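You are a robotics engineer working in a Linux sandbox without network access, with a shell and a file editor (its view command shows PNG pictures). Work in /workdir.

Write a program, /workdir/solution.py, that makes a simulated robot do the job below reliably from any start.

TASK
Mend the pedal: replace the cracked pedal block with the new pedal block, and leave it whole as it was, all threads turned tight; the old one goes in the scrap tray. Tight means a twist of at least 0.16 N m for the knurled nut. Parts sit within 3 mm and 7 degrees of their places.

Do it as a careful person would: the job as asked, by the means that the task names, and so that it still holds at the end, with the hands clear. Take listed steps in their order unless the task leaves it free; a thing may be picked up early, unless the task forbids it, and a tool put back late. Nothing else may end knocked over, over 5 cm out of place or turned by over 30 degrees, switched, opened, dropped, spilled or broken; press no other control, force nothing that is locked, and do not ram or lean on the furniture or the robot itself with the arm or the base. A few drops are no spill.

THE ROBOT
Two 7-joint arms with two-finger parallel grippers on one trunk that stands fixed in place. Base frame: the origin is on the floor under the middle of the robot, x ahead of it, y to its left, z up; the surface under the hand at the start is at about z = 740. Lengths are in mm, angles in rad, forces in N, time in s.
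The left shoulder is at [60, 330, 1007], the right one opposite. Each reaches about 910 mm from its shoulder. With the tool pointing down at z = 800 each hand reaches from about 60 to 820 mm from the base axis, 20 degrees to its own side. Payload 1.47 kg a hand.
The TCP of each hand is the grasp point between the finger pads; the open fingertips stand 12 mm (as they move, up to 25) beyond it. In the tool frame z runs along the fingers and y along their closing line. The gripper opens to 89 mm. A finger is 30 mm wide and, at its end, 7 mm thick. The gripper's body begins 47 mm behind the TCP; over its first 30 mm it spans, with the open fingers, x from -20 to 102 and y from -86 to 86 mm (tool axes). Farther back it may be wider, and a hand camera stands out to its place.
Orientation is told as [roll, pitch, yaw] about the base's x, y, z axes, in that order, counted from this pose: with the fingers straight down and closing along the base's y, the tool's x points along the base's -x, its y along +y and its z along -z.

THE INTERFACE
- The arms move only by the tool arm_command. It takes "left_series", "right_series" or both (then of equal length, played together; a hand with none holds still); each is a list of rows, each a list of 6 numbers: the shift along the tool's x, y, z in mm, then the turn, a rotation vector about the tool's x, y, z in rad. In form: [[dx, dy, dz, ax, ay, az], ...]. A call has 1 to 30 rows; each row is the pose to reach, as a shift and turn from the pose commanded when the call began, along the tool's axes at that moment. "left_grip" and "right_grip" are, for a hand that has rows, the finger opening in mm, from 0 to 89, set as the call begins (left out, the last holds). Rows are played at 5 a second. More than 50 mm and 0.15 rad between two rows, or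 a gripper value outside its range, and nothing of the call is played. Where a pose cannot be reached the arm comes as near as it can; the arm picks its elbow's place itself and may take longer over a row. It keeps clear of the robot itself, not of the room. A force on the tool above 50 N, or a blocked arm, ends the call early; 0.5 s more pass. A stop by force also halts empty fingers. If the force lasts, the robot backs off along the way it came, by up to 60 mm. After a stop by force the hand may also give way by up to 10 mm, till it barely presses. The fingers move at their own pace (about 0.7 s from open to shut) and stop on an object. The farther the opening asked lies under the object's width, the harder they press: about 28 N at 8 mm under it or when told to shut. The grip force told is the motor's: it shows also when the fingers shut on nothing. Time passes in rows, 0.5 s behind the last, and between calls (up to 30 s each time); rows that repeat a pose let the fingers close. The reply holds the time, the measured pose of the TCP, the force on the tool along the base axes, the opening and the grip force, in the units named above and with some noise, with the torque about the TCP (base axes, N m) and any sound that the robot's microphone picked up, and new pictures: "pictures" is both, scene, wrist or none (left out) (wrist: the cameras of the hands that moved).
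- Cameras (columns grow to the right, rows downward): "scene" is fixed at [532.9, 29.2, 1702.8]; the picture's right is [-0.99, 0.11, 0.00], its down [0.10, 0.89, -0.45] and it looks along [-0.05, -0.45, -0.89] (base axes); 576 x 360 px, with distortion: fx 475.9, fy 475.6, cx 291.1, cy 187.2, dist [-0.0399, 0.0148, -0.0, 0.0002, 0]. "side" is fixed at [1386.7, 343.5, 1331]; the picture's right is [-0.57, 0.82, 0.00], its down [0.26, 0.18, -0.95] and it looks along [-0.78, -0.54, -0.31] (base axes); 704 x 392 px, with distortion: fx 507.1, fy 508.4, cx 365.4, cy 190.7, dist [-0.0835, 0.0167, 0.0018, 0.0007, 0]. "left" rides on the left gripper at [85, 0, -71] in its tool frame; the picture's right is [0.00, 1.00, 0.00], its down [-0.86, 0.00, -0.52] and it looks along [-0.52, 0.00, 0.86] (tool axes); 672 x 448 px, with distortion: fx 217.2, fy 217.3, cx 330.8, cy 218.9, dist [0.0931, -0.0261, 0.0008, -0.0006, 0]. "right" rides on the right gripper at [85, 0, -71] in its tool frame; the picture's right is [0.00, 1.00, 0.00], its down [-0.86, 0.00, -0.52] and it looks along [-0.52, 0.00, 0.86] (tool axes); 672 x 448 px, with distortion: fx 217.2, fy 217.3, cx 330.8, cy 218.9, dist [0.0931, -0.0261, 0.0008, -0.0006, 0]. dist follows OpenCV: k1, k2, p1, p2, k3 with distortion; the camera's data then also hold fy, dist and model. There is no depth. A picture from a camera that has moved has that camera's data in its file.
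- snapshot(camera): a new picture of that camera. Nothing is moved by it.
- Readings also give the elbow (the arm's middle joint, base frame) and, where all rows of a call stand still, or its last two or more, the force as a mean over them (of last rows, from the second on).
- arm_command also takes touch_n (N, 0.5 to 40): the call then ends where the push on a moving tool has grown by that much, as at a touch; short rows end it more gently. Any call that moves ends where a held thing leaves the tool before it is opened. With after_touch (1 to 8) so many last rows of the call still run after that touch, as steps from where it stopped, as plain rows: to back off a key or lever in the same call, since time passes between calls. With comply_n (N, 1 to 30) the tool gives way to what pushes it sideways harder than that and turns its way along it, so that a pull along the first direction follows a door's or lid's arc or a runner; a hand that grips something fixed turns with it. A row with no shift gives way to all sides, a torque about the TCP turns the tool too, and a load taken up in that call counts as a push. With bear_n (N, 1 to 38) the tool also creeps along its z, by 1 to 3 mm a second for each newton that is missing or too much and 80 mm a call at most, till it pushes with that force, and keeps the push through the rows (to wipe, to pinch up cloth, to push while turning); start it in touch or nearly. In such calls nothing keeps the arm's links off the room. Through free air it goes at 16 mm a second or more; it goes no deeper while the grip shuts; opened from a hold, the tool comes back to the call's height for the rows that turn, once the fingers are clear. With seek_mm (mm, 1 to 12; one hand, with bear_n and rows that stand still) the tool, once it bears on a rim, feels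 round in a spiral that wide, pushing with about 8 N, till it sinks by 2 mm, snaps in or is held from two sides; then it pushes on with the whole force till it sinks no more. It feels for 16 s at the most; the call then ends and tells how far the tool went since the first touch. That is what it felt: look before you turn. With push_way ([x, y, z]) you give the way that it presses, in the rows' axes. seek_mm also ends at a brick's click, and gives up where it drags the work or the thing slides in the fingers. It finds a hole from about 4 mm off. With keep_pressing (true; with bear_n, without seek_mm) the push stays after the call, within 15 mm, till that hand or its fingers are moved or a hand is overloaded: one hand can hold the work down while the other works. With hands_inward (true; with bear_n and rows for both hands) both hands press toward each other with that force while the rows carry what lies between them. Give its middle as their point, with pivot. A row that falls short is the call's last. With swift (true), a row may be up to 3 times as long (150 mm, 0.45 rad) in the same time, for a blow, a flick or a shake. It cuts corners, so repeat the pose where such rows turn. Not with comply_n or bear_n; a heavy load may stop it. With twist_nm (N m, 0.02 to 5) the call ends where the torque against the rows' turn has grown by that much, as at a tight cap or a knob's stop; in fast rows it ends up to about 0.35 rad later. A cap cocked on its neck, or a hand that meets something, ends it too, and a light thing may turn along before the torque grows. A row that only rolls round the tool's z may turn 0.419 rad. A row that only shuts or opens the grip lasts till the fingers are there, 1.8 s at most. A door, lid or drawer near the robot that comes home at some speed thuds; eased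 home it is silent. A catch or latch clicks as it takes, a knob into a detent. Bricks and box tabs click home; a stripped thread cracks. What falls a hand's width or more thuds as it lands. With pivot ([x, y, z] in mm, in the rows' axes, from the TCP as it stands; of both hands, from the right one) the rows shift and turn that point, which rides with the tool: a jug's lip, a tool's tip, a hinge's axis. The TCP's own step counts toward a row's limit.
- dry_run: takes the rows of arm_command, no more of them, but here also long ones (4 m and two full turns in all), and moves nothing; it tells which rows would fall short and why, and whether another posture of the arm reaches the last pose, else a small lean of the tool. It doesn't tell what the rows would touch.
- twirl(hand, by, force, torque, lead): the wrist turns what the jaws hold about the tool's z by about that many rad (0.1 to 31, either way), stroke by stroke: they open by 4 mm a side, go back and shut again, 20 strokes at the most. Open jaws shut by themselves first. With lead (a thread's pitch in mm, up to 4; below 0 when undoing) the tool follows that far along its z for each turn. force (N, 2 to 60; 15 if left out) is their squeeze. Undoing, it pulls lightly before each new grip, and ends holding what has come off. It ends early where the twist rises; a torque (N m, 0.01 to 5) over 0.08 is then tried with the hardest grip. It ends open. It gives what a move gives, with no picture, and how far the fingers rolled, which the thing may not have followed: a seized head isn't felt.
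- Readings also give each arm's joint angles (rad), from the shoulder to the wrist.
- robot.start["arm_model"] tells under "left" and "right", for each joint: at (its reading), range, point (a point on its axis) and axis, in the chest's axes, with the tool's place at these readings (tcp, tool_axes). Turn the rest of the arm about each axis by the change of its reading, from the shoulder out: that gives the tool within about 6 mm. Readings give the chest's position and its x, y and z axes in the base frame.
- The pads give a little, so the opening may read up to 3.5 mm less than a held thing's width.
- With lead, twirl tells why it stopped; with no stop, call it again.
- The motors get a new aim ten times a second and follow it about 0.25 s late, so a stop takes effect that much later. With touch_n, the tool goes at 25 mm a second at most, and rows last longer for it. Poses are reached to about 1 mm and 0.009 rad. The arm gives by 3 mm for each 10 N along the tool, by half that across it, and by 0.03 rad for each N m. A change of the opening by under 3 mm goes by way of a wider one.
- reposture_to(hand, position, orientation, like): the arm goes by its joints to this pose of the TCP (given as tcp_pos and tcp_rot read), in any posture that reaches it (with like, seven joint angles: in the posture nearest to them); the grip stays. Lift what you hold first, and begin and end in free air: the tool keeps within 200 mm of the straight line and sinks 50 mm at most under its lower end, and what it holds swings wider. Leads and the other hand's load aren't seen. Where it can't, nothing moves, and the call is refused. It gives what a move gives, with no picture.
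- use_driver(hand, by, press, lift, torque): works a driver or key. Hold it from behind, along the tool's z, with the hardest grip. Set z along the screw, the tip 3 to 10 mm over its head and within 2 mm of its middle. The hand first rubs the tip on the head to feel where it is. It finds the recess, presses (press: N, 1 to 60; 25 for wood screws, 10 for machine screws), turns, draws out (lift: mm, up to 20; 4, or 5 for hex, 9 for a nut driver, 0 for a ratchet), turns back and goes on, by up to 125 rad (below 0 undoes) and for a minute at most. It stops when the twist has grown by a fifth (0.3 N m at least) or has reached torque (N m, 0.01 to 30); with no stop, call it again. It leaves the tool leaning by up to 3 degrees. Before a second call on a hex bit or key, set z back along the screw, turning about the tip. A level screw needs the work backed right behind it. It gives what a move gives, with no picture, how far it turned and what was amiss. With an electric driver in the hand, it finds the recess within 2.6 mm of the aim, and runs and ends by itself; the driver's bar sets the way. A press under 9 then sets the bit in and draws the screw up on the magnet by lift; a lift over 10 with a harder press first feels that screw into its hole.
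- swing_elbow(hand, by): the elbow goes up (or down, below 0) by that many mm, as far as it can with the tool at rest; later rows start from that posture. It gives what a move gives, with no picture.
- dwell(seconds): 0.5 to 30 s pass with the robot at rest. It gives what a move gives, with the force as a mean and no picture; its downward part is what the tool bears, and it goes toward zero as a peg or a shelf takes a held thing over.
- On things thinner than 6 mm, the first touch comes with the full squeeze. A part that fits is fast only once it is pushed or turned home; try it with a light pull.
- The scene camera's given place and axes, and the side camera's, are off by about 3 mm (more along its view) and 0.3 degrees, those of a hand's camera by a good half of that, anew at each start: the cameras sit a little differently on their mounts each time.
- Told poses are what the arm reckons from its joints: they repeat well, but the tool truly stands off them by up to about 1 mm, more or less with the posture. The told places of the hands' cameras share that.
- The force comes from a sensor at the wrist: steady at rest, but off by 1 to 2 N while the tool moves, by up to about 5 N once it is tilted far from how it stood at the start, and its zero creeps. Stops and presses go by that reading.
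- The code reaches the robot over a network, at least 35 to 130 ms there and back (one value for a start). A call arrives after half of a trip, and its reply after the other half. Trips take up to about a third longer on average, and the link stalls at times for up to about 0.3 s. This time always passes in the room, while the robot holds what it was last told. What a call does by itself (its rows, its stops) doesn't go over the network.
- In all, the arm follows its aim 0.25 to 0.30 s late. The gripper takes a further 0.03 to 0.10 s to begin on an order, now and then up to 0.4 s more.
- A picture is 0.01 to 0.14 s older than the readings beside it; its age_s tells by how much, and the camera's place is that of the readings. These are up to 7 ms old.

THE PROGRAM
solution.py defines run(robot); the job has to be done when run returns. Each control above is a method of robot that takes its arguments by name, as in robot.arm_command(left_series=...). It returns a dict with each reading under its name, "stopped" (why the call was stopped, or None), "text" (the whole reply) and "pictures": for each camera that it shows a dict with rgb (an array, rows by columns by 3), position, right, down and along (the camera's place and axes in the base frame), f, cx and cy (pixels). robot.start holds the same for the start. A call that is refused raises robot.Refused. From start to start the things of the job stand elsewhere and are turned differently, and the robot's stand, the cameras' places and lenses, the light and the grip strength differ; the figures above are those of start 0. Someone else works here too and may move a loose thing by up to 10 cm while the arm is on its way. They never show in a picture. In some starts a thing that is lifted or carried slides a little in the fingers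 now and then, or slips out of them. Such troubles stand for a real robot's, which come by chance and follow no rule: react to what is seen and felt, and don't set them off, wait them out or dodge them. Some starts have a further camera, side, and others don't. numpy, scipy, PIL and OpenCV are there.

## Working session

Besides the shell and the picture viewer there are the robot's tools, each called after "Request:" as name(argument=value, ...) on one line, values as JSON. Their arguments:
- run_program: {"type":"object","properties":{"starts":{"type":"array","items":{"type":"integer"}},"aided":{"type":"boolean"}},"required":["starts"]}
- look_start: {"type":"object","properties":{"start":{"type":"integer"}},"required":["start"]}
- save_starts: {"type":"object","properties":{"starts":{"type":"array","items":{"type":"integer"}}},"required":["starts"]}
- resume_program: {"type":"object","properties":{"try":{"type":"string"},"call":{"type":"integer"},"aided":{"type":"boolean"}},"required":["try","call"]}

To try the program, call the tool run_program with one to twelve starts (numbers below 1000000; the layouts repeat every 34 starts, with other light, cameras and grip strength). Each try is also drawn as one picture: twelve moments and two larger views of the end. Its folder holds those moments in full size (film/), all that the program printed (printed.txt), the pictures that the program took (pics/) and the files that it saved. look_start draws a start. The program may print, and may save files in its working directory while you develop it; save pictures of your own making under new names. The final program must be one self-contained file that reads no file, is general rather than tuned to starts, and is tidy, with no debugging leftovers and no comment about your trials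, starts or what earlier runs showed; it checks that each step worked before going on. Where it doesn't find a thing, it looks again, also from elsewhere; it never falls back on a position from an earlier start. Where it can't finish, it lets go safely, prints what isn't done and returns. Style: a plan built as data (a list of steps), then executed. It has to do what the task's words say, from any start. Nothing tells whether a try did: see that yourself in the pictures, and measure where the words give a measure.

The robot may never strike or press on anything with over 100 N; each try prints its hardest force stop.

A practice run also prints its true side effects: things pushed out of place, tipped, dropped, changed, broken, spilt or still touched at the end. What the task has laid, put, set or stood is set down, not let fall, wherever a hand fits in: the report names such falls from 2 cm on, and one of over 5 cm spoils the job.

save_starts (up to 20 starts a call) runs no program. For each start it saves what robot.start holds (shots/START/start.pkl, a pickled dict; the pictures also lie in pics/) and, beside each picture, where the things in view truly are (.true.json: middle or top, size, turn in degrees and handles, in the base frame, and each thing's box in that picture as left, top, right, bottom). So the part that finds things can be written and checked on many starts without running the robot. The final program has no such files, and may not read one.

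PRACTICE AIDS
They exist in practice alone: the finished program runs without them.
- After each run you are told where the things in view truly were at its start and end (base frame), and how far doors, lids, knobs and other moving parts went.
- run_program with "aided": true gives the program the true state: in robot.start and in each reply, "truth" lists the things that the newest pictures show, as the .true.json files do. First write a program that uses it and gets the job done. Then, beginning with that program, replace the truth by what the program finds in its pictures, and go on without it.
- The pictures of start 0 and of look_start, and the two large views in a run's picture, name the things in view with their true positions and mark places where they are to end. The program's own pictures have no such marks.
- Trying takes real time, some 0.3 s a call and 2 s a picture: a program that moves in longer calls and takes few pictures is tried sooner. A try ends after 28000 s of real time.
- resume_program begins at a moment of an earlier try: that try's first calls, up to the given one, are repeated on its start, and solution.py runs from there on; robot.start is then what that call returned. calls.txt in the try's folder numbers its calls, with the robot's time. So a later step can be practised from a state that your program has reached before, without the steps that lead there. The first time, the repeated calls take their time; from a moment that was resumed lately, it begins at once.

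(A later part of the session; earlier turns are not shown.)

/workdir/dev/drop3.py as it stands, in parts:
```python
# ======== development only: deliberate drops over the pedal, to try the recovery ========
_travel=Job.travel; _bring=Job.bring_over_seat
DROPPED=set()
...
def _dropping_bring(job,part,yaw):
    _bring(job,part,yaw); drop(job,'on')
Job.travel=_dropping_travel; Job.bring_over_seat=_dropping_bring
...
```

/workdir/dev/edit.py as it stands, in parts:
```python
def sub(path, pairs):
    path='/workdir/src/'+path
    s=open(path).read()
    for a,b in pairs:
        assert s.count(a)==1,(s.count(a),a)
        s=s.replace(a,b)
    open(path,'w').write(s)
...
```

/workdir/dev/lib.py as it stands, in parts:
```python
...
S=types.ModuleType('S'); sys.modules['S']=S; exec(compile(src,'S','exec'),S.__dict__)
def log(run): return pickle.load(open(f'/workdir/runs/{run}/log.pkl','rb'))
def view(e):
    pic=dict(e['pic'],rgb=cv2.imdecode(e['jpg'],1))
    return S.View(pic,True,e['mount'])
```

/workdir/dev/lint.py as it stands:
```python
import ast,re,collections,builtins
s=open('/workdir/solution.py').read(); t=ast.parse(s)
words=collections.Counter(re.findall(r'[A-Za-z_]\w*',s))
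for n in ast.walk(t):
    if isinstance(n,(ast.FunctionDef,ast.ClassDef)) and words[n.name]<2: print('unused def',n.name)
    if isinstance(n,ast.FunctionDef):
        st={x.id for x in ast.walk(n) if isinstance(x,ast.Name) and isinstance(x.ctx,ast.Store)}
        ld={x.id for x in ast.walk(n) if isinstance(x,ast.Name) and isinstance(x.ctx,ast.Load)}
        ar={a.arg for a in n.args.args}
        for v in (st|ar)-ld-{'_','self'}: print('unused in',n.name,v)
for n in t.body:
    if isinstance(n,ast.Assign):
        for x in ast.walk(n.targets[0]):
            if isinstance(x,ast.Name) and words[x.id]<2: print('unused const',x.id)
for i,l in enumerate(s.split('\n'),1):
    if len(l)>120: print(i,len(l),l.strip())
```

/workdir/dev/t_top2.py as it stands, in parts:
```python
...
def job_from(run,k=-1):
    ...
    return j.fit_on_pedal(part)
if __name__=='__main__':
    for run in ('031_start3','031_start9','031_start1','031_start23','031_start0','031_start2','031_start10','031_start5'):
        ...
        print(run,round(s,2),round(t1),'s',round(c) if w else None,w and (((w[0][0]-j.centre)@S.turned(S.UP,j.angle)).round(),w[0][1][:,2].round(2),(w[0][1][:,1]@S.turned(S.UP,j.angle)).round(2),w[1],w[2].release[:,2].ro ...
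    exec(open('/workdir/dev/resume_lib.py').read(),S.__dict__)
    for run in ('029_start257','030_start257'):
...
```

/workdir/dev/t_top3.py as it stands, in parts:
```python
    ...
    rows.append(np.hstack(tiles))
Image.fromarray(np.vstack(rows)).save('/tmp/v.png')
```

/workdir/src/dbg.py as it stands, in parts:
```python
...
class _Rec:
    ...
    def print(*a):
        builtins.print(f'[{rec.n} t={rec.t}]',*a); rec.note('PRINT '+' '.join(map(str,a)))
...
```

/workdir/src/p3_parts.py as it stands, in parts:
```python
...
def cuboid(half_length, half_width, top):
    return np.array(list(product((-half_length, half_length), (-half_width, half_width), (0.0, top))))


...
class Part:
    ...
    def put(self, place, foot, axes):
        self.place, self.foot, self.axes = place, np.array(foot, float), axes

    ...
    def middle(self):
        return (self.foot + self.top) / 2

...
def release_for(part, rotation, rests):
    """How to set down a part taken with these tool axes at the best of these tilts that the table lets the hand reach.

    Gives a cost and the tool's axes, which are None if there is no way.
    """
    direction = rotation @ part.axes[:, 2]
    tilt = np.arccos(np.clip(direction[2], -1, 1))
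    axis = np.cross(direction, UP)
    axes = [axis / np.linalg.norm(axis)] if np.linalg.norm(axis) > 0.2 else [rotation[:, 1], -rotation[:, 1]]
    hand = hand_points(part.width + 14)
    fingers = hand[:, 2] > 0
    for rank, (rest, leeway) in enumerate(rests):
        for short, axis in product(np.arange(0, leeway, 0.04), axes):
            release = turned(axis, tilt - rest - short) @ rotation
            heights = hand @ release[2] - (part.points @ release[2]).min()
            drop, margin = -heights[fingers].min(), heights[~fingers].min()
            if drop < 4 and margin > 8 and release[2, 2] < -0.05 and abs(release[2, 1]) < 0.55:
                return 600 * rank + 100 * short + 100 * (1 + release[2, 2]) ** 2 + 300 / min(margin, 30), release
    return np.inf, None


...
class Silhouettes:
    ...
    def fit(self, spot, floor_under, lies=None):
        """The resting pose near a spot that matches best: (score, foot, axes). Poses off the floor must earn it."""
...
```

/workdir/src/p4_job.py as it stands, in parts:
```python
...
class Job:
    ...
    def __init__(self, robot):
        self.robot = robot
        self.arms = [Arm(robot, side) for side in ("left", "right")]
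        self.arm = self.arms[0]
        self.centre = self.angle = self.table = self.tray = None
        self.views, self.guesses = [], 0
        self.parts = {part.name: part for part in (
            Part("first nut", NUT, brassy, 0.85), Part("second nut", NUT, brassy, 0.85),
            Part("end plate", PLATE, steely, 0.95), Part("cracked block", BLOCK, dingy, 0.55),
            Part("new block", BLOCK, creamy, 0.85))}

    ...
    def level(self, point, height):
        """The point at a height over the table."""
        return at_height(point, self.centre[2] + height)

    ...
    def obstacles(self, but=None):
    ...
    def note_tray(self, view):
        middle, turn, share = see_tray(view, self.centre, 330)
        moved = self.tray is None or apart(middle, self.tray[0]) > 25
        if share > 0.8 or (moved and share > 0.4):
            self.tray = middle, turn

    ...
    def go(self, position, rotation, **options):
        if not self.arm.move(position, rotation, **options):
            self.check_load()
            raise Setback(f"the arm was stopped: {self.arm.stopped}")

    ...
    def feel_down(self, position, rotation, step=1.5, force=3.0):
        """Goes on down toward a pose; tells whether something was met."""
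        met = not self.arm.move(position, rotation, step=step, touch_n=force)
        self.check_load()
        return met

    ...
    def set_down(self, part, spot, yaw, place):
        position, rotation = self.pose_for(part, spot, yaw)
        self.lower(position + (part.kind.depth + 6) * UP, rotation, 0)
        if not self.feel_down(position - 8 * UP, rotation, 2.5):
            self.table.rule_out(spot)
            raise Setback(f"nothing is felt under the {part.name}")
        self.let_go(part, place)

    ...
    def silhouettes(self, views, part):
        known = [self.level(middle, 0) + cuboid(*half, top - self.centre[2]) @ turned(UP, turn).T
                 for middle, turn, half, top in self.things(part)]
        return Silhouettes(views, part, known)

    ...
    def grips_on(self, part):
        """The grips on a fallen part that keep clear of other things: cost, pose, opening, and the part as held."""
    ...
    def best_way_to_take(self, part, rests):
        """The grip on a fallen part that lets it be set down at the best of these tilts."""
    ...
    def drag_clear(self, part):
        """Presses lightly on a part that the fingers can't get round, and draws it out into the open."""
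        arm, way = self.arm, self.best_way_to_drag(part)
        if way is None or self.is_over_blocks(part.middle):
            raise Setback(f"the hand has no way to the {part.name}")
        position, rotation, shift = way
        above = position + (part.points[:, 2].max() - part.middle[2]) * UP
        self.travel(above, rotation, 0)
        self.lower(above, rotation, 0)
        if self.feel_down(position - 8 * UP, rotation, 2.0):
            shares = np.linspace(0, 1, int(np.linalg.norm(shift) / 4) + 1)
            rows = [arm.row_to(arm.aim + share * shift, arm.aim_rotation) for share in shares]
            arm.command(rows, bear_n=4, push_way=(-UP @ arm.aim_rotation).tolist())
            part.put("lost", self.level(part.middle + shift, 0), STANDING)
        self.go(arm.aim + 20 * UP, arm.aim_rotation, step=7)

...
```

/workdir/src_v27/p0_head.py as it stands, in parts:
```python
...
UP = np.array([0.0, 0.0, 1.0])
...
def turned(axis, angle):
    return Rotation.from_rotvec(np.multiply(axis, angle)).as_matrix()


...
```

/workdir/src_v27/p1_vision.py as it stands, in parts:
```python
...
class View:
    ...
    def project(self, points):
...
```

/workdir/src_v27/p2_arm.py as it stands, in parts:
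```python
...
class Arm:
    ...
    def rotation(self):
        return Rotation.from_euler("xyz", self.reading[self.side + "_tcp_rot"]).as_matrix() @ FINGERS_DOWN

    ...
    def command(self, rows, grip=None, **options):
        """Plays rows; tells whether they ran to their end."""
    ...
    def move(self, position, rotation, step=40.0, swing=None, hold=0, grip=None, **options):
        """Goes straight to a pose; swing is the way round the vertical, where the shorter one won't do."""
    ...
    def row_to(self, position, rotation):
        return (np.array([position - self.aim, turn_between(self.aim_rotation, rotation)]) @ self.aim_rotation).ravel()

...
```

```bash
cd /workdir; cp final_v27.py solution.py; sed -i 's/_bring=Job.bring_over_seat/_bring3=Job.bring_over_seat/; s/    _bring(job,part,yaw); drop/    _bring3(job,part,yaw); drop/' dev/drop3.py; grep -E "^(22[6-9]|23[0-9]|26[6-9]) " runs/032_start2/trace.txt | cut -c1-260; echo; grep -E "^(35[2-9]|36[0-3]) " runs/032_start10/trace.txt | cut -c1-260; grep "STOP" runs/032_start10/trace.txt | grep -v "as much as was asked" | cut -c1-420
```

```text
226 PIC29 take_off_plate.put_by._find_fallen.find_fallen._fit_on_pedal.fit_on_pedal.look_round under pedal end plate [437.0, 448.0, 876.0] tilt=8
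227 t=432.0 take_off_plate.put_by.take_fallen._dropping_travel.travel.sweep.roll {'left_grip': 33.2} rows=2 p=[439.9, 450.7, 968.6] r=[0.002, 0.002, -1.466] F=[-0.1, 0.3, -0.3] w=32.7 gf=0.0 q7=1.356
228 t=433.0 take_off_plate.put_by.take_fallen._dropping_travel.travel.sweep {'left_grip': 33.2} rows=2 p=[437.9, 449.0, 927.3] r=[0.0, 0.002, -1.461] F=[0.0, 0.2, -0.2] w=32.7 gf=0.0 q7=1.365
229 t=433.9 take_off_plate.put_by.take_fallen.lower {} rows=1 p=[437.7, 449.2, 927.5] r=[0.002, 0.002, -1.461] F=[-0.1, 0.3, -0.2] w=32.7 gf=0.0 q7=1.363
230 t=436.8 take_off_plate.put_by.take_fallen.feel_down {'touch_n': 5.0} rows=11 p=[437.9, 449.2, 901.1] r=[0.002, 0.002, -1.461] F=[-0.2, 0.3, 0.0] w=32.7 gf=0.2 q7=1.367
231 t=438.1 take_off_plate.put_by.take_fallen.shut_on.grip {'left_grip': 0.0} rows=1 p=[437.9, 449.1, 901.2] r=[0.002, 0.002, -1.461] F=[-0.3, 0.3, 0.1] w=16.8 gf=27.2 q7=1.367
232 t=439.3 take_off_plate.put_by.take_fallen {} rows=3 p=[437.4, 448.9, 921.2] r=[0.002, 0.002, -1.461] F=[-0.1, 0.3, -0.9] w=16.8 gf=27.5 q7=1.365
233 t=440.9 take_off_plate.put_by.set_aside._dropping_travel.travel.rise {} rows=2 p=[437.3, 448.6, 942.8] r=[0.0, 0.002, -1.461] F=[-0.2, 0.3, -0.9] w=16.8 gf=28.1 q7=1.363
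234 t=442.2 take_off_plate.put_by.set_aside._dropping_travel.travel.sweep.roll {} rows=3 p=[437.6, 448.8, 943.1] r=[0.002, 0.005, -2.541] F=[-0.2, 0.3, -1.0] w=16.8 gf=27.8 q7=0.304
235 t=443.8 take_off_plate.put_by.set_aside._dropping_travel.travel.sweep {} rows=4 p=[306.3, 498.1, 943.0] r=[-0.002, 0.094, -2.55] F=[-0.3, 0.3, -0.4] w=16.8 gf=27.8 q7=0.098
236 PIC30 take_off_plate.put_by.set_aside.look held pedal end plate off(tool)=[-1.1  0.3  1.6] tilt=13
237 t=448.1 take_off_plate.put_by.set_aside.set_down.lower {} rows=14 p=[305.6, 498.0, 797.3] r=[0.0, 0.101, -2.548] F=[-0.4, 0.1, -0.7] w=16.8 gf=27.9 q7=0.094
238 t=450.8 take_off_plate.put_by.set_aside.set_down.feel_down {'touch_n': 3.0} rows=10 p=[306.1, 497.7, 773.4] r=[0.0, 0.101, -2.548] F=[-0.2, 0.3, -0.3] w=16.8 gf=27.9 q7=0.084
239 t=453.9 take_off_plate.put_by.set_aside._dropping_travel.travel.rise {} rows=9 p=[305.8, 498.0, 942.7] r=[0.002, 0.101, -2.55] F=[-0.3, 0.2, -0.9] w=16.8 gf=27.9 q7=0.096
266 t=511.6 leave_safely.set_aside.set_down.feel_down {'touch_n': 3.0} rows=10 p=[379.4, 628.3, 774.1] r=[-0.002, 0.096, -1.887] F=[0.1, 0.4, -0.6] w=16.8 gf=27.9 q7=0.494
267 t=514.3 leave_safely.set_aside._dropping_travel.travel.rise {} rows=9 p=[379.0, 628.3, 943.1] r=[0.0, 0.098, -1.887] F=[0.0, 0.4, -0.8] w=16.8 gf=28.0 q7=0.609
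268 t=516.9 leave_safely.set_aside._dropping_travel.travel.sweep.roll {} rows=8 p=[378.6, 628.5, 943.4] r=[-0.028, -0.096, 1.506] F=[-0.2, 0.4, -0.1] w=0.0 gf=22.7 q7=-2.243 STOP stopped in row 8 (left hand): the held thing left the tool; the commanded pose is
269 t=518.0 leave_safely.grip {'left_grip': 31.0} rows=1 p=[378.7, 628.5, 943.4] r=[-0.028, -0.096, 1.506] F=[-0.2, 0.5, 0.0] w=30.7 gf=0.0 q7=-2.243

352 PIC56 take_off_plate.put_by._find_fallen.find_fallen._fit_on_pedal.fit_on_pedal.look_round under pedal end plate [544.0, 498.0, 876.0] tilt=8
353 t=655.8 take_off_plate.put_by.take_fallen._dropping_travel.travel.sweep.roll {'left_grip': 33.2} rows=2 p=[540.0, 499.4, 967.6] r=[0.0, -0.002, -1.708] F=[0.4, 0.3, -0.3] w=32.8 gf=0.1 q7=1.063
354 t=656.9 take_off_plate.put_by.take_fallen._dropping_travel.travel.sweep {'left_grip': 33.2} rows=2 p=[544.1, 497.7, 927.2] r=[-0.002, -0.003, -1.703] F=[0.2, 0.6, -0.1] w=32.8 gf=0.0 q7=1.063
355 t=657.7 take_off_plate.put_by.take_fallen.lower {} rows=1 p=[544.7, 498.0, 927.0] r=[-0.002, -0.003, -1.712] F=[0.3, 0.6, -0.4] w=32.8 gf=0.1 q7=1.054
356 t=660.6 take_off_plate.put_by.take_fallen.feel_down {'touch_n': 5.0} rows=11 p=[544.2, 497.1, 899.3] r=[-0.002, -0.003, -1.712] F=[0.4, 0.6, -0.2] w=32.8 gf=0.0 q7=1.047
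357 t=661.8 take_off_plate.put_by.take_fallen.shut_on.grip {'left_grip': 0.0} rows=1 p=[544.1, 497.2, 899.1] r=[-0.002, -0.003, -1.712] F=[0.4, 0.6, -0.3] w=16.8 gf=26.3 q7=1.047
358 t=663.1 take_off_plate.put_by.take_fallen {} rows=3 p=[544.8, 497.3, 919.7] r=[-0.002, -0.003, -1.714] F=[0.6, 0.5, -0.9] w=16.8 gf=27.3 q7=1.052
359 t=664.6 take_off_plate.put_by.set_aside._dropping_travel.travel.rise {} rows=2 p=[544.7, 497.1, 943.3] r=[-0.002, -0.003, -1.714] F=[0.5, 0.4, -1.0] w=16.8 gf=27.2 q7=1.059
360 t=666.3 take_off_plate.put_by.set_aside._dropping_travel.travel.sweep {} rows=5 p=[406.5, 508.5, 943.1] r=[0.002, 0.11, -2.157] F=[0.3, 0.9, -1.0] w=16.8 gf=26.6 q7=0.67
361 PIC57 take_off_plate.put_by.set_aside.look held pedal end plate off(tool)=[-0.4 -0.2 -0.2] tilt=14
362 t=670.6 take_off_plate.put_by.set_aside.set_down.lower {} rows=14 p=[406.3, 509.7, 798.4] r=[0.0, 0.109, -2.157] F=[0.2, 0.6, -0.8] w=16.8 gf=27.1 q7=0.625
363 t=673.2 take_off_plate.put_by.set_aside.set_down.feel_down {'touch_n': 3.0} rows=10 p=[405.4, 509.3, 774.0] r=[0.0, 0.107, -2.155] F=[0.4, 0.7, 0.0] w=16.8 gf=27.0 q7=0.593
93 t=185.4 take_off_nut.put_by.take_fallen._drag.drag_clear {'bear_n': 4, 'push_way': [-0.004999979166692689, 0.4599985132792286, 0.8879056075896987]} rows=18 p=[603.8, 601.5, 785.0] r=[-0.473, 0.002, -0.433] F=[1.4, 0.6, 5.2] w=14.0 gf=0.0 q7=1.995 STOP stopped in row 17 (left hand): the force on the tool passed its limit at 50 N (the readings are from after the stop); the commanded pose is now the measured one
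```

```bash
cd /workdir; grep -E "^(8[89]|9[0-5]) " runs/032_start10/trace.txt | cut -c1-300 | sed 's/take_off_nut.put_by.take_fallen._drag.//'; echo; grep -E "^(89|9[0-7]|13[89]|14[0-2]) " runs/032_start4/trace.txt | cut -c1-300 | sed 's/take_off_nut.put_by.take_fallen._drag.//'; echo;  grep -E "^(9[2-9]|100|13[2-9]|14[01]|21[4-9]|220) " runs/032_start9/trace.txt | cut -c1-250 | sed 's/take_off_nut.put_by.//; s/_dropping_travel.//'
```

```text
88 PIC14 where
89 t=174.5 drag_clear._dropping_travel.travel.sweep {'left_grip': 0.0} rows=4 p=[602.9, 543.6, 926.3] r=[-0.002, 0.0, -0.433] F=[0.3, 0.0, 0.3] w=0.0 gf=18.7 q7=2.19
90 t=176.1 drag_clear._dropping_travel.travel {} rows=4 p=[602.8, 543.9, 927.0] r=[-0.477, 0.005, -0.435] F=[-0.2, 0.0, -0.3] w=0.0 gf=18.8 q7=2.108
91 t=179.4 drag_clear.lower {} rows=13 p=[603.0, 543.2, 791.7] r=[-0.478, 0.005, -0.435] F=[0.1, -0.3, 0.2] w=0.0 gf=18.3 q7=2.014
92 t=181.5 drag_clear.feel_down {'touch_n': 3.0} rows=9 p=[602.8, 543.5, 781.8] r=[-0.478, 0.005, -0.435] F=[-0.2, -0.2, 0.8] w=0.0 gf=18.9 q7=2.009 STOP stopped in row 8 (left hand): the force on the tool changed by as much as was asked; the commanded pose now 
93 t=185.4 drag_clear {'bear_n': 4, 'push_way': [-0.004999979166692689, 0.4599985132792286, 0.8879056075896987]} rows=18 p=[603.8, 601.5, 785.0] r=[-0.473, 0.002, -0.433] F=[1.4, 0.6, 5.2] w=14.0 gf=0.0 q7=1.995 STOP stopped in row 17 (left hand): the force on t
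94 t=186.6 drag_clear {} rows=3 p=[603.1, 601.0, 801.9] r=[-0.476, 0.007, -0.433] F=[-0.1, -0.4, -0.3] w=0.0 gf=0.1 q7=2.007
95 PIC15 where

89 PIC14 where
90 t=160.4 drag_clear._dropping_travel.travel.rise {} rows=3 p=[627.0, -93.5, 926.9] r=[0.037, -0.012, -1.883] F=[0.0, 0.0, 0.5] w=59.9 gf=0.1 q7=1.77
91 t=161.8 drag_clear._dropping_travel.travel.sweep.roll {'left_grip': 0.0} rows=3 p=[626.9, -93.4, 927.6] r=[0.037, 0.021, -2.742] F=[0.1, -0.1, 0.9] w=0.0 gf=15.8 q7=0.937
92 t=162.6 drag_clear._dropping_travel.travel.sweep {'left_grip': 0.0} rows=1 p=[629.3, -91.7, 926.4] r=[0.035, 0.019, -2.74] F=[-0.1, 0.1, 0.0] w=0.0 gf=15.7 q7=0.937
93 t=163.9 drag_clear._dropping_travel.travel {} rows=4 p=[630.6, -91.8, 927.7] r=[-0.002, 0.477, -2.742] F=[0.2, 0.5, 0.3] w=0.0 gf=16.9 q7=1.096
94 t=166.9 drag_clear.lower {} rows=12 p=[629.7, -91.9, 798.5] r=[0.0, 0.48, -2.742] F=[-0.2, -0.3, 0.1] w=0.0 gf=16.4 q7=1.169
95 t=168.8 drag_clear.feel_down {'touch_n': 3.0} rows=10 p=[629.5, -92.8, 789.8] r=[0.0, 0.48, -2.742] F=[-0.1, 0.0, 0.3] w=0.0 gf=15.7 q7=1.175 STOP stopped in row 7 (left hand): the force on the tool changed by as much as was asked; the commanded pose now lies
96 t=171.0 drag_clear {'bear_n': 4, 'push_way': [-0.46177917554148296, 0.0, 0.8869949227792843]} rows=8 p=[599.1, -92.5, 787.5] r=[0.002, 0.482, -2.742] F=[-0.4, -0.3, -0.2] w=0.0 gf=16.7 q7=1.211
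97 t=172.1 drag_clear {} rows=3 p=[599.2, -92.7, 807.5] r=[0.002, 0.48, -2.742] F=[-0.1, -0.1, -0.2] w=0.0 gf=16.2 q7=1.204
138 t=236.2 drag_clear._dropping_travel.travel {} rows=4 p=[620.5, -95.9, 927.5] r=[0.004, 0.478, -3.009] F=[-0.4, -0.2, 0.0] w=0.0 gf=15.4 q7=0.864
139 t=239.2 drag_clear.lower {} rows=12 p=[620.3, -96.5, 799.8] r=[0.004, 0.478, -3.009] F=[-0.2, -0.1, -0.1] w=0.0 gf=15.4 q7=0.92
140 t=241.0 drag_clear.feel_down {'touch_n': 3.0} rows=10 p=[620.7, -96.6, 793.4] r=[0.004, 0.478, -3.009] F=[-0.2, 0.1, 0.3] w=0.0 gf=15.1 q7=0.923 STOP stopped in row 6 (left hand): the force on the tool changed by as much as was asked; the commanded pose now 
141 t=242.7 drag_clear {'bear_n': 4, 'push_way': [-0.46000426332054073, -0.0035516573549976664, 0.8879096032012262]} rows=6 p=[600.1, -96.3, 787.9] r=[0.004, 0.478, -3.009] F=[-0.2, 0.0, 0.0] w=0.0 gf=16.1 q7=0.955
142 t=243.9 drag_clear {} rows=3 p=[600.1, -96.0, 807.7] r=[0.002, 0.478, -3.01] F=[-0.3, 0.0, -0.2] w=0.0 gf=15.3 q7=0.946

92 t=186.0 take_fallen.travel.rise {} rows=5 p=[675.9, 229.2, 925.8] r=[0.002, -0.003, -1.408] F=[0.0, 0.1, -0.4] w=60.1 gf=0.0 q7=1.707
93 t=187.5 take_fallen.travel.sweep.roll {'left_grip': 38.0} rows=4 p=[676.2, 228.0, 925.4] r=[0.002, 0.0, -2.714] F=[0.0, 0.3, 0.0] w=38.0 gf=0.1 q7=0.475
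94 t=188.4 take_fallen.travel.sweep {'left_grip': 38.0} rows=1 p=[680.8, 230.5, 925.7] r=[0.001, 0.002, -2.719] F=[0.3, 0.0, 0.4] w=38.0 gf=0.0 q7=0.464
95 t=189.8 take_fallen.travel {} rows=3 p=[680.7, 230.5, 925.1] r=[-0.002, -0.265, -2.712] F=[-0.1, 0.0, -0.1] w=38.0 gf=0.1 q7=0.456
96 t=192.9 take_fallen.lower {} rows=12 p=[680.3, 230.2, 797.0] r=[-0.002, -0.265, -2.714] F=[0.2, 0.3, 0.5] w=38.0 gf=0.2 q7=0.4
97 t=196.0 take_fallen.feel_down {'touch_n': 5.0} rows=12 p=[680.4, 230.7, 769.2] r=[-0.002, -0.265, -2.714] F=[0.0, 0.0, 0.0] w=38.0 gf=0.1 q7=0.393
98 t=197.3 take_fallen.shut_on.grip {'left_grip': 0.0} rows=1 p=[680.2, 230.5, 769.2] r=[0.0, -0.269, -2.714] F=[0.1, 0.1, 0.0] w=22.5 gf=28.0 q7=0.391
99 t=198.6 take_fallen {} rows=3 p=[680.9, 230.7, 789.6] r=[0.0, -0.269, -2.714] F=[0.0, 0.0, 0.0] w=0.0 gf=22.5 q7=0.398
100 t=200.9 set_aside.travel.rise {} rows=8 p=[680.6, 230.6, 789.2] r=[0.0, -0.269, -2.714] F=[-0.1, -0.4, -0.1] w=0.0 gf=23.0 q7=0.4 STOP stopped in row 1 (left hand): the held thing left the tool; the commanded 
132 t=260.4 take_fallen.travel {} rows=3 p=[678.0, 232.3, 924.1] r=[0.004, -0.271, -2.871] F=[0.1, -0.2, 0.0] w=38.0 gf=0.0 q7=0.323
133 t=263.4 take_fallen.lower {} rows=12 p=[678.4, 232.2, 796.4] r=[0.004, -0.271, -2.871] F=[0.4, 0.1, -0.2] w=38.0 gf=0.1 q7=0.279
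134 t=266.3 take_fallen.feel_down {'touch_n': 5.0} rows=11 p=[678.5, 232.3, 769.6] r=[0.004, -0.271, -2.871] F=[0.1, 0.0, 0.0] w=38.0 gf=0.0 q7=0.272
135 t=267.6 take_fallen.shut_on.grip {'left_grip': 0.0} rows=1 p=[678.5, 232.3, 769.7] r=[0.004, -0.269, -2.871] F=[0.1, -0.2, -0.1] w=22.5 gf=27.8 q7=0.272
136 t=268.9 take_fallen {} rows=3 p=[677.9, 232.2, 789.7] r=[0.004, -0.269, -2.871] F=[0.1, 0.0, -0.9] w=22.5 gf=27.9 q7=0.278
137 t=272.8 set_aside.travel.rise {} rows=8 p=[677.8, 231.5, 931.9] r=[-0.003, -0.271, -2.869] F=[-0.1, 0.1, -0.8] w=22.5 gf=28.2 q7=0.339
138 t=274.2 set_aside.travel {} rows=3 p=[677.9, 232.3, 932.6] r=[0.0, 0.005, -2.867] F=[0.1, 0.1, -0.7] w=22.5 gf=27.4 q7=0.332
139 t=276.1 set_aside.travel.sweep.roll {} rows=6 p=[678.2, 231.9, 932.4] r=[-0.005, -0.002, 1.356] F=[-0.2, 0.3, -0.6] w=22.5 gf=28.0 q7=-1.607
140 t=277.4 set_aside.travel.sweep {} rows=3 p=[717.7, 156.5, 932.9] r=[-0.002, -0.004, 1.359] F=[0.0, 0.1, -0.2] w=22.5 gf=27.9 q7=-1.499
141 t=279.3 set_aside.travel {} rows=9 p=[717.8, 159.1, 931.0] r=[0.003, 0.545, 1.362] F=[0.0, 2.1, -0.2] w=0.0 gf=21.3 q7=-1.717 STOP stopped in row 7 (left hand): the held thing left the tool; the commanded pose
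214 t=415.5 take_fallen.travel.sweep {'left_grip': 38.0} rows=2 p=[697.0, 133.4, 925.0] r=[0.003, -0.089, -0.642] F=[-0.1, -0.3, -0.3] w=37.6 gf=0.1 q7=2.587
215 t=418.6 take_fallen.lower {} rows=12 p=[697.3, 133.9, 801.1] r=[0.002, -0.089, -0.641] F=[0.0, -0.2, 0.1] w=37.6 gf=0.1 q7=2.529
216 t=421.9 take_fallen.feel_down {'touch_n': 5.0} rows=13 p=[697.4, 133.9, 770.6] r=[0.003, -0.089, -0.641] F=[-0.2, -0.1, 0.2] w=37.6 gf=0.1 q7=2.517
217 t=423.0 take_fallen.shut_on.grip {'left_grip': 0.0} rows=1 p=[697.4, 133.9, 770.7] r=[0.004, -0.091, -0.641] F=[-0.2, 0.0, 0.2] w=21.6 gf=28.2 q7=2.517
218 t=424.3 take_fallen {} rows=3 p=[697.2, 133.3, 790.9] r=[0.004, -0.089, -0.641] F=[-0.1, 0.0, -0.2] w=21.6 gf=27.6 q7=2.525
219 t=430.0 set_aside.travel.rise {} rows=8 p=[697.3, 134.5, 935.0] r=[0.002, -0.089, -0.641] F=[-0.1, 0.0, -1.3] w=21.6 gf=27.3 q7=2.595
220 t=433.4 set_aside.travel.sweep.roll {} rows=11 p=[697.7, 132.7, 935.0] r=[-0.086, 0.033, 1.353] F=[0.0, -0.4, 0.0] w=0.0 gf=22.5 q7=-1.443 STOP stopped in row 11 (left hand): the held thing left the tool; the 
```

```bash
cd /workdir; cat > /tmp/e.py <<'EOF'
import sys; sys.path.insert(0,'/workdir/dev')
from edit import sub, between
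sub('p3_parts.py',[
('''    axes = [axis / np.linalg.norm(axis)] if np.linalg.norm(axis) > 0.2 else [rotation[:, 1], -rotation[:, 1]]
''','''    size = np.linalg.norm(axis) + 1e-9
'''),
('''    for rank, (rest, leeway) in enumerate(rests):
''','''    for rank, (rest, leeway) in enumerate(rests):
        axes = [axis / size] if size > 0.2 or abs(tilt - rest) < 0.3 else [rotation[:, 1], -rotation[:, 1]]
'''),
])
sub('p4_job.py',[
('if not self.feel_down(position - 8 * UP, rotation, 2.5):','if not self.feel_down(position - 14 * UP, rotation, 2.5):'),
('''            shares = np.linspace(0, 1, int(np.linalg.norm(shift) / 4) + 1)
            rows = [arm.row_to(arm.aim + share * shift, arm.aim_rotation) for share in shares]
            arm.command(rows, bear_n=4, push_way=(-UP @ arm.aim_rotation).tolist())
''','''            self.go(arm.aim - 1.3 * UP, arm.aim_rotation)
            arm.move(arm.aim + shift, arm.aim_rotation, step=4, touch_n=8)
'''),
])
EOF
python /tmp/e.py; cd dev; cat > t_blk.py <<'EOF'
from t_top2 import *
from PIL import Image
CASES=[('032_start0',295,'cracked block'),('032_start23',401,'cracked block'),('032_start1',542,'cracked block'),('032_start10',444,'cracked block'),('032_start2',313,'cracked block'),('032_start4',350,'cracked block')]
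def case(run,n,name):
    L=log(run); k=max(i for i,e in enumerate(L) if e['n']<=n); j,L=job_from(run,k)
    for e in L[4:k]:
        j.note_tray(view(e))
    part=j.parts[name]; vs=[view(e) for e in L[k-2:k+1]]
    T=[t for e in L[k-2:k+1] for t in e['truth'] if 'cracked' in t['name']][0]
    s,f,a=j.silhouettes(vs,part).fit(np.array(T['centre']),j.floor_under); part.put('fallen',f,a)
    return j,part,vs,T,s
if __name__=='__main__':
    rows=[]; out=[]
    for c in CASES:
        j,part,vs,T,s=case(*c); cst,w=j.best_way_to_take(part,part.kind.rests[1:]); out.append((j.tray,part.foot,part.axes))
        print(c,round(s,2),part.middle.round(),round(np.degrees(np.arccos(part.axes[2,2]))),T['centre'],T['tilt'],'grips',len(list(j.grips_on(part))),'way',w is not None)
        ims=[]
        for v in vs[:2]:
            im=cv2.resize(v.picture['rgb'],None,fx=2,fy=2,interpolation=cv2.INTER_CUBIC); im=np.uint8(255*(im/255)**0.7)
            for mid,turn,half,top in j.obstacles(part):
                P=j.level(mid,0)+S.cuboid(*half,top-740)@S.turned(S.UP,turn).T
                cv2.polylines(im,[cv2.convexHull(np.int32(v.project(P[1::2])*2+.5))],True,(255,0,255),1)
            cv2.polylines(im,[cv2.convexHull(np.int32(v.project(part.points)*2+.5))],True,(0,255,0),1)
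            cc=np.int32(v.project(part.middle)*2); im=cv2.copyMakeBorder(im,150,150,150,150,0); ims.append(im[cc[1]:cc[1]+300,cc[0]:cc[0]+300])
        rows.append(np.hstack(ims))
    Image.fromarray(np.vstack([np.hstack(rows[i:i+2]) for i in (0,2,4)])).save('/tmp/v.png')
EOF
python t_blk.py
```

```text
('032_start0', 295, 'cracked block') 1.04 [ 424. -387.  752.] 90 [422.0, -388.0, 752.0] 90 grips 0 way False
('032_start23', 401, 'cracked block') 1.47 [629. 119. 755.] 90 [629.0, 119.0, 756.0] 90 grips 196 way True
('032_start1', 542, 'cracked block') 0.79 [562.  82. 768.] 63 [565.0, 86.0, 762.0] 93 grips 0 way False
('032_start10', 444, 'cracked block') 0.75 [642. 511. 777.] 0 [631.0, 506.0, 778.0] 146 grips 0 way False
('032_start2', 313, 'cracked block') 0.74 [439. 298. 769.] 63 [443.0, 283.0, 752.0] 90 grips 984 way True
('032_start4', 350, 'cracked block') 0.76 [456.  48. 753.] 90 [458.0, 49.0, 757.0] 90 grips 214 way True
```

View /tmp/v.png

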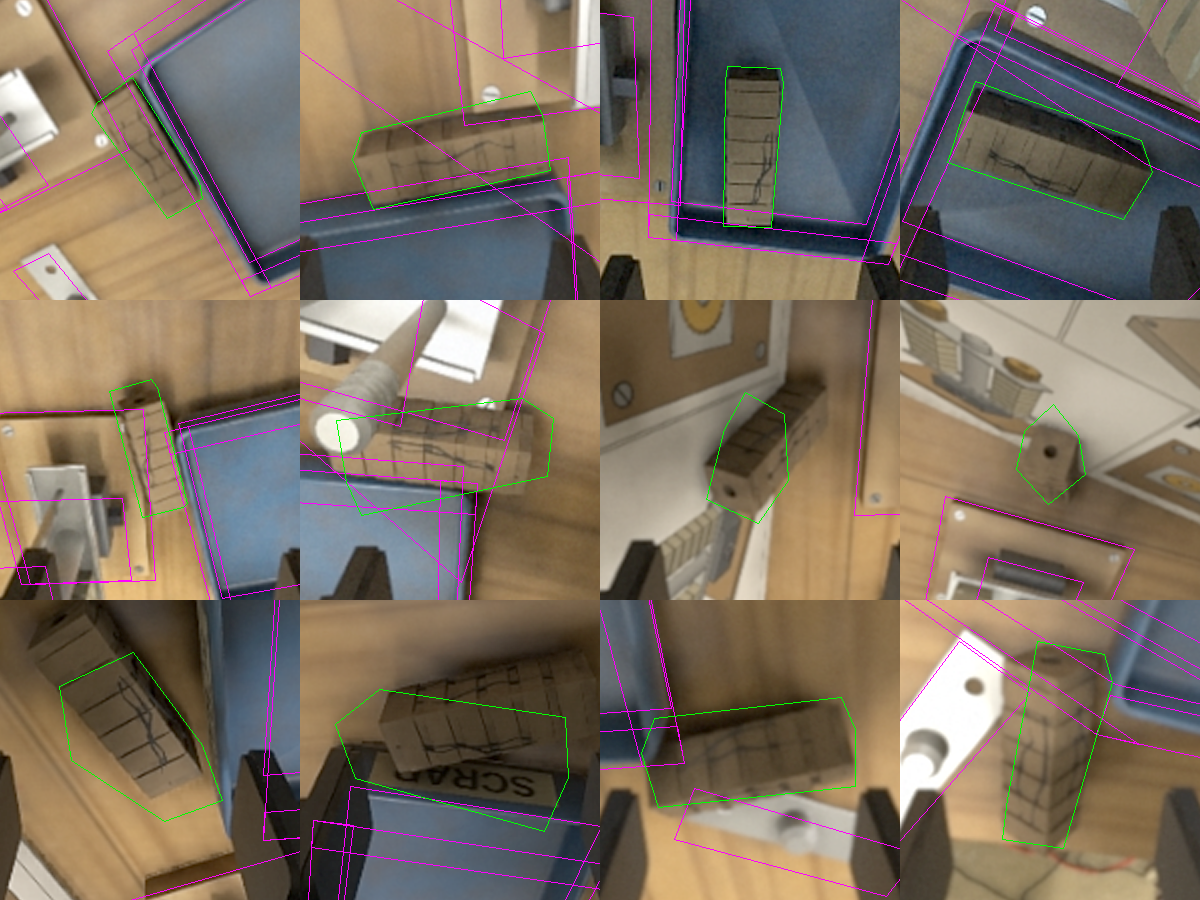

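```bash
cd /workdir && ls && cmp solution.py final_v27.py && wc -l src/*.py && python dev/lint.py; ls runs | tail -20
```

```text
__pycache__
build.sh
dev
final_v23.py
final_v26.py
final_v27.py
pics
runs
shots
solution.py
src
src_v12
src_v15
src_v22
src_v23
src_v24
src_v26
src_v27
start0
   80 src/dbg.py
   62 src/p0_head.py
  322 src/p1_vision.py
  177 src/p2_arm.py
  253 src/p3_parts.py
 1000 src/p4_job.py
 1894 total
unused in pedal_candidates score
029_start257
030_start257
031_start0
031_start1
031_start10
031_start18
031_start2
031_start23
031_start3
031_start4
031_start5
031_start9
032_start0
032_start1
032_start10
032_start2
032_start23
032_start3
032_start4
032_start9
```

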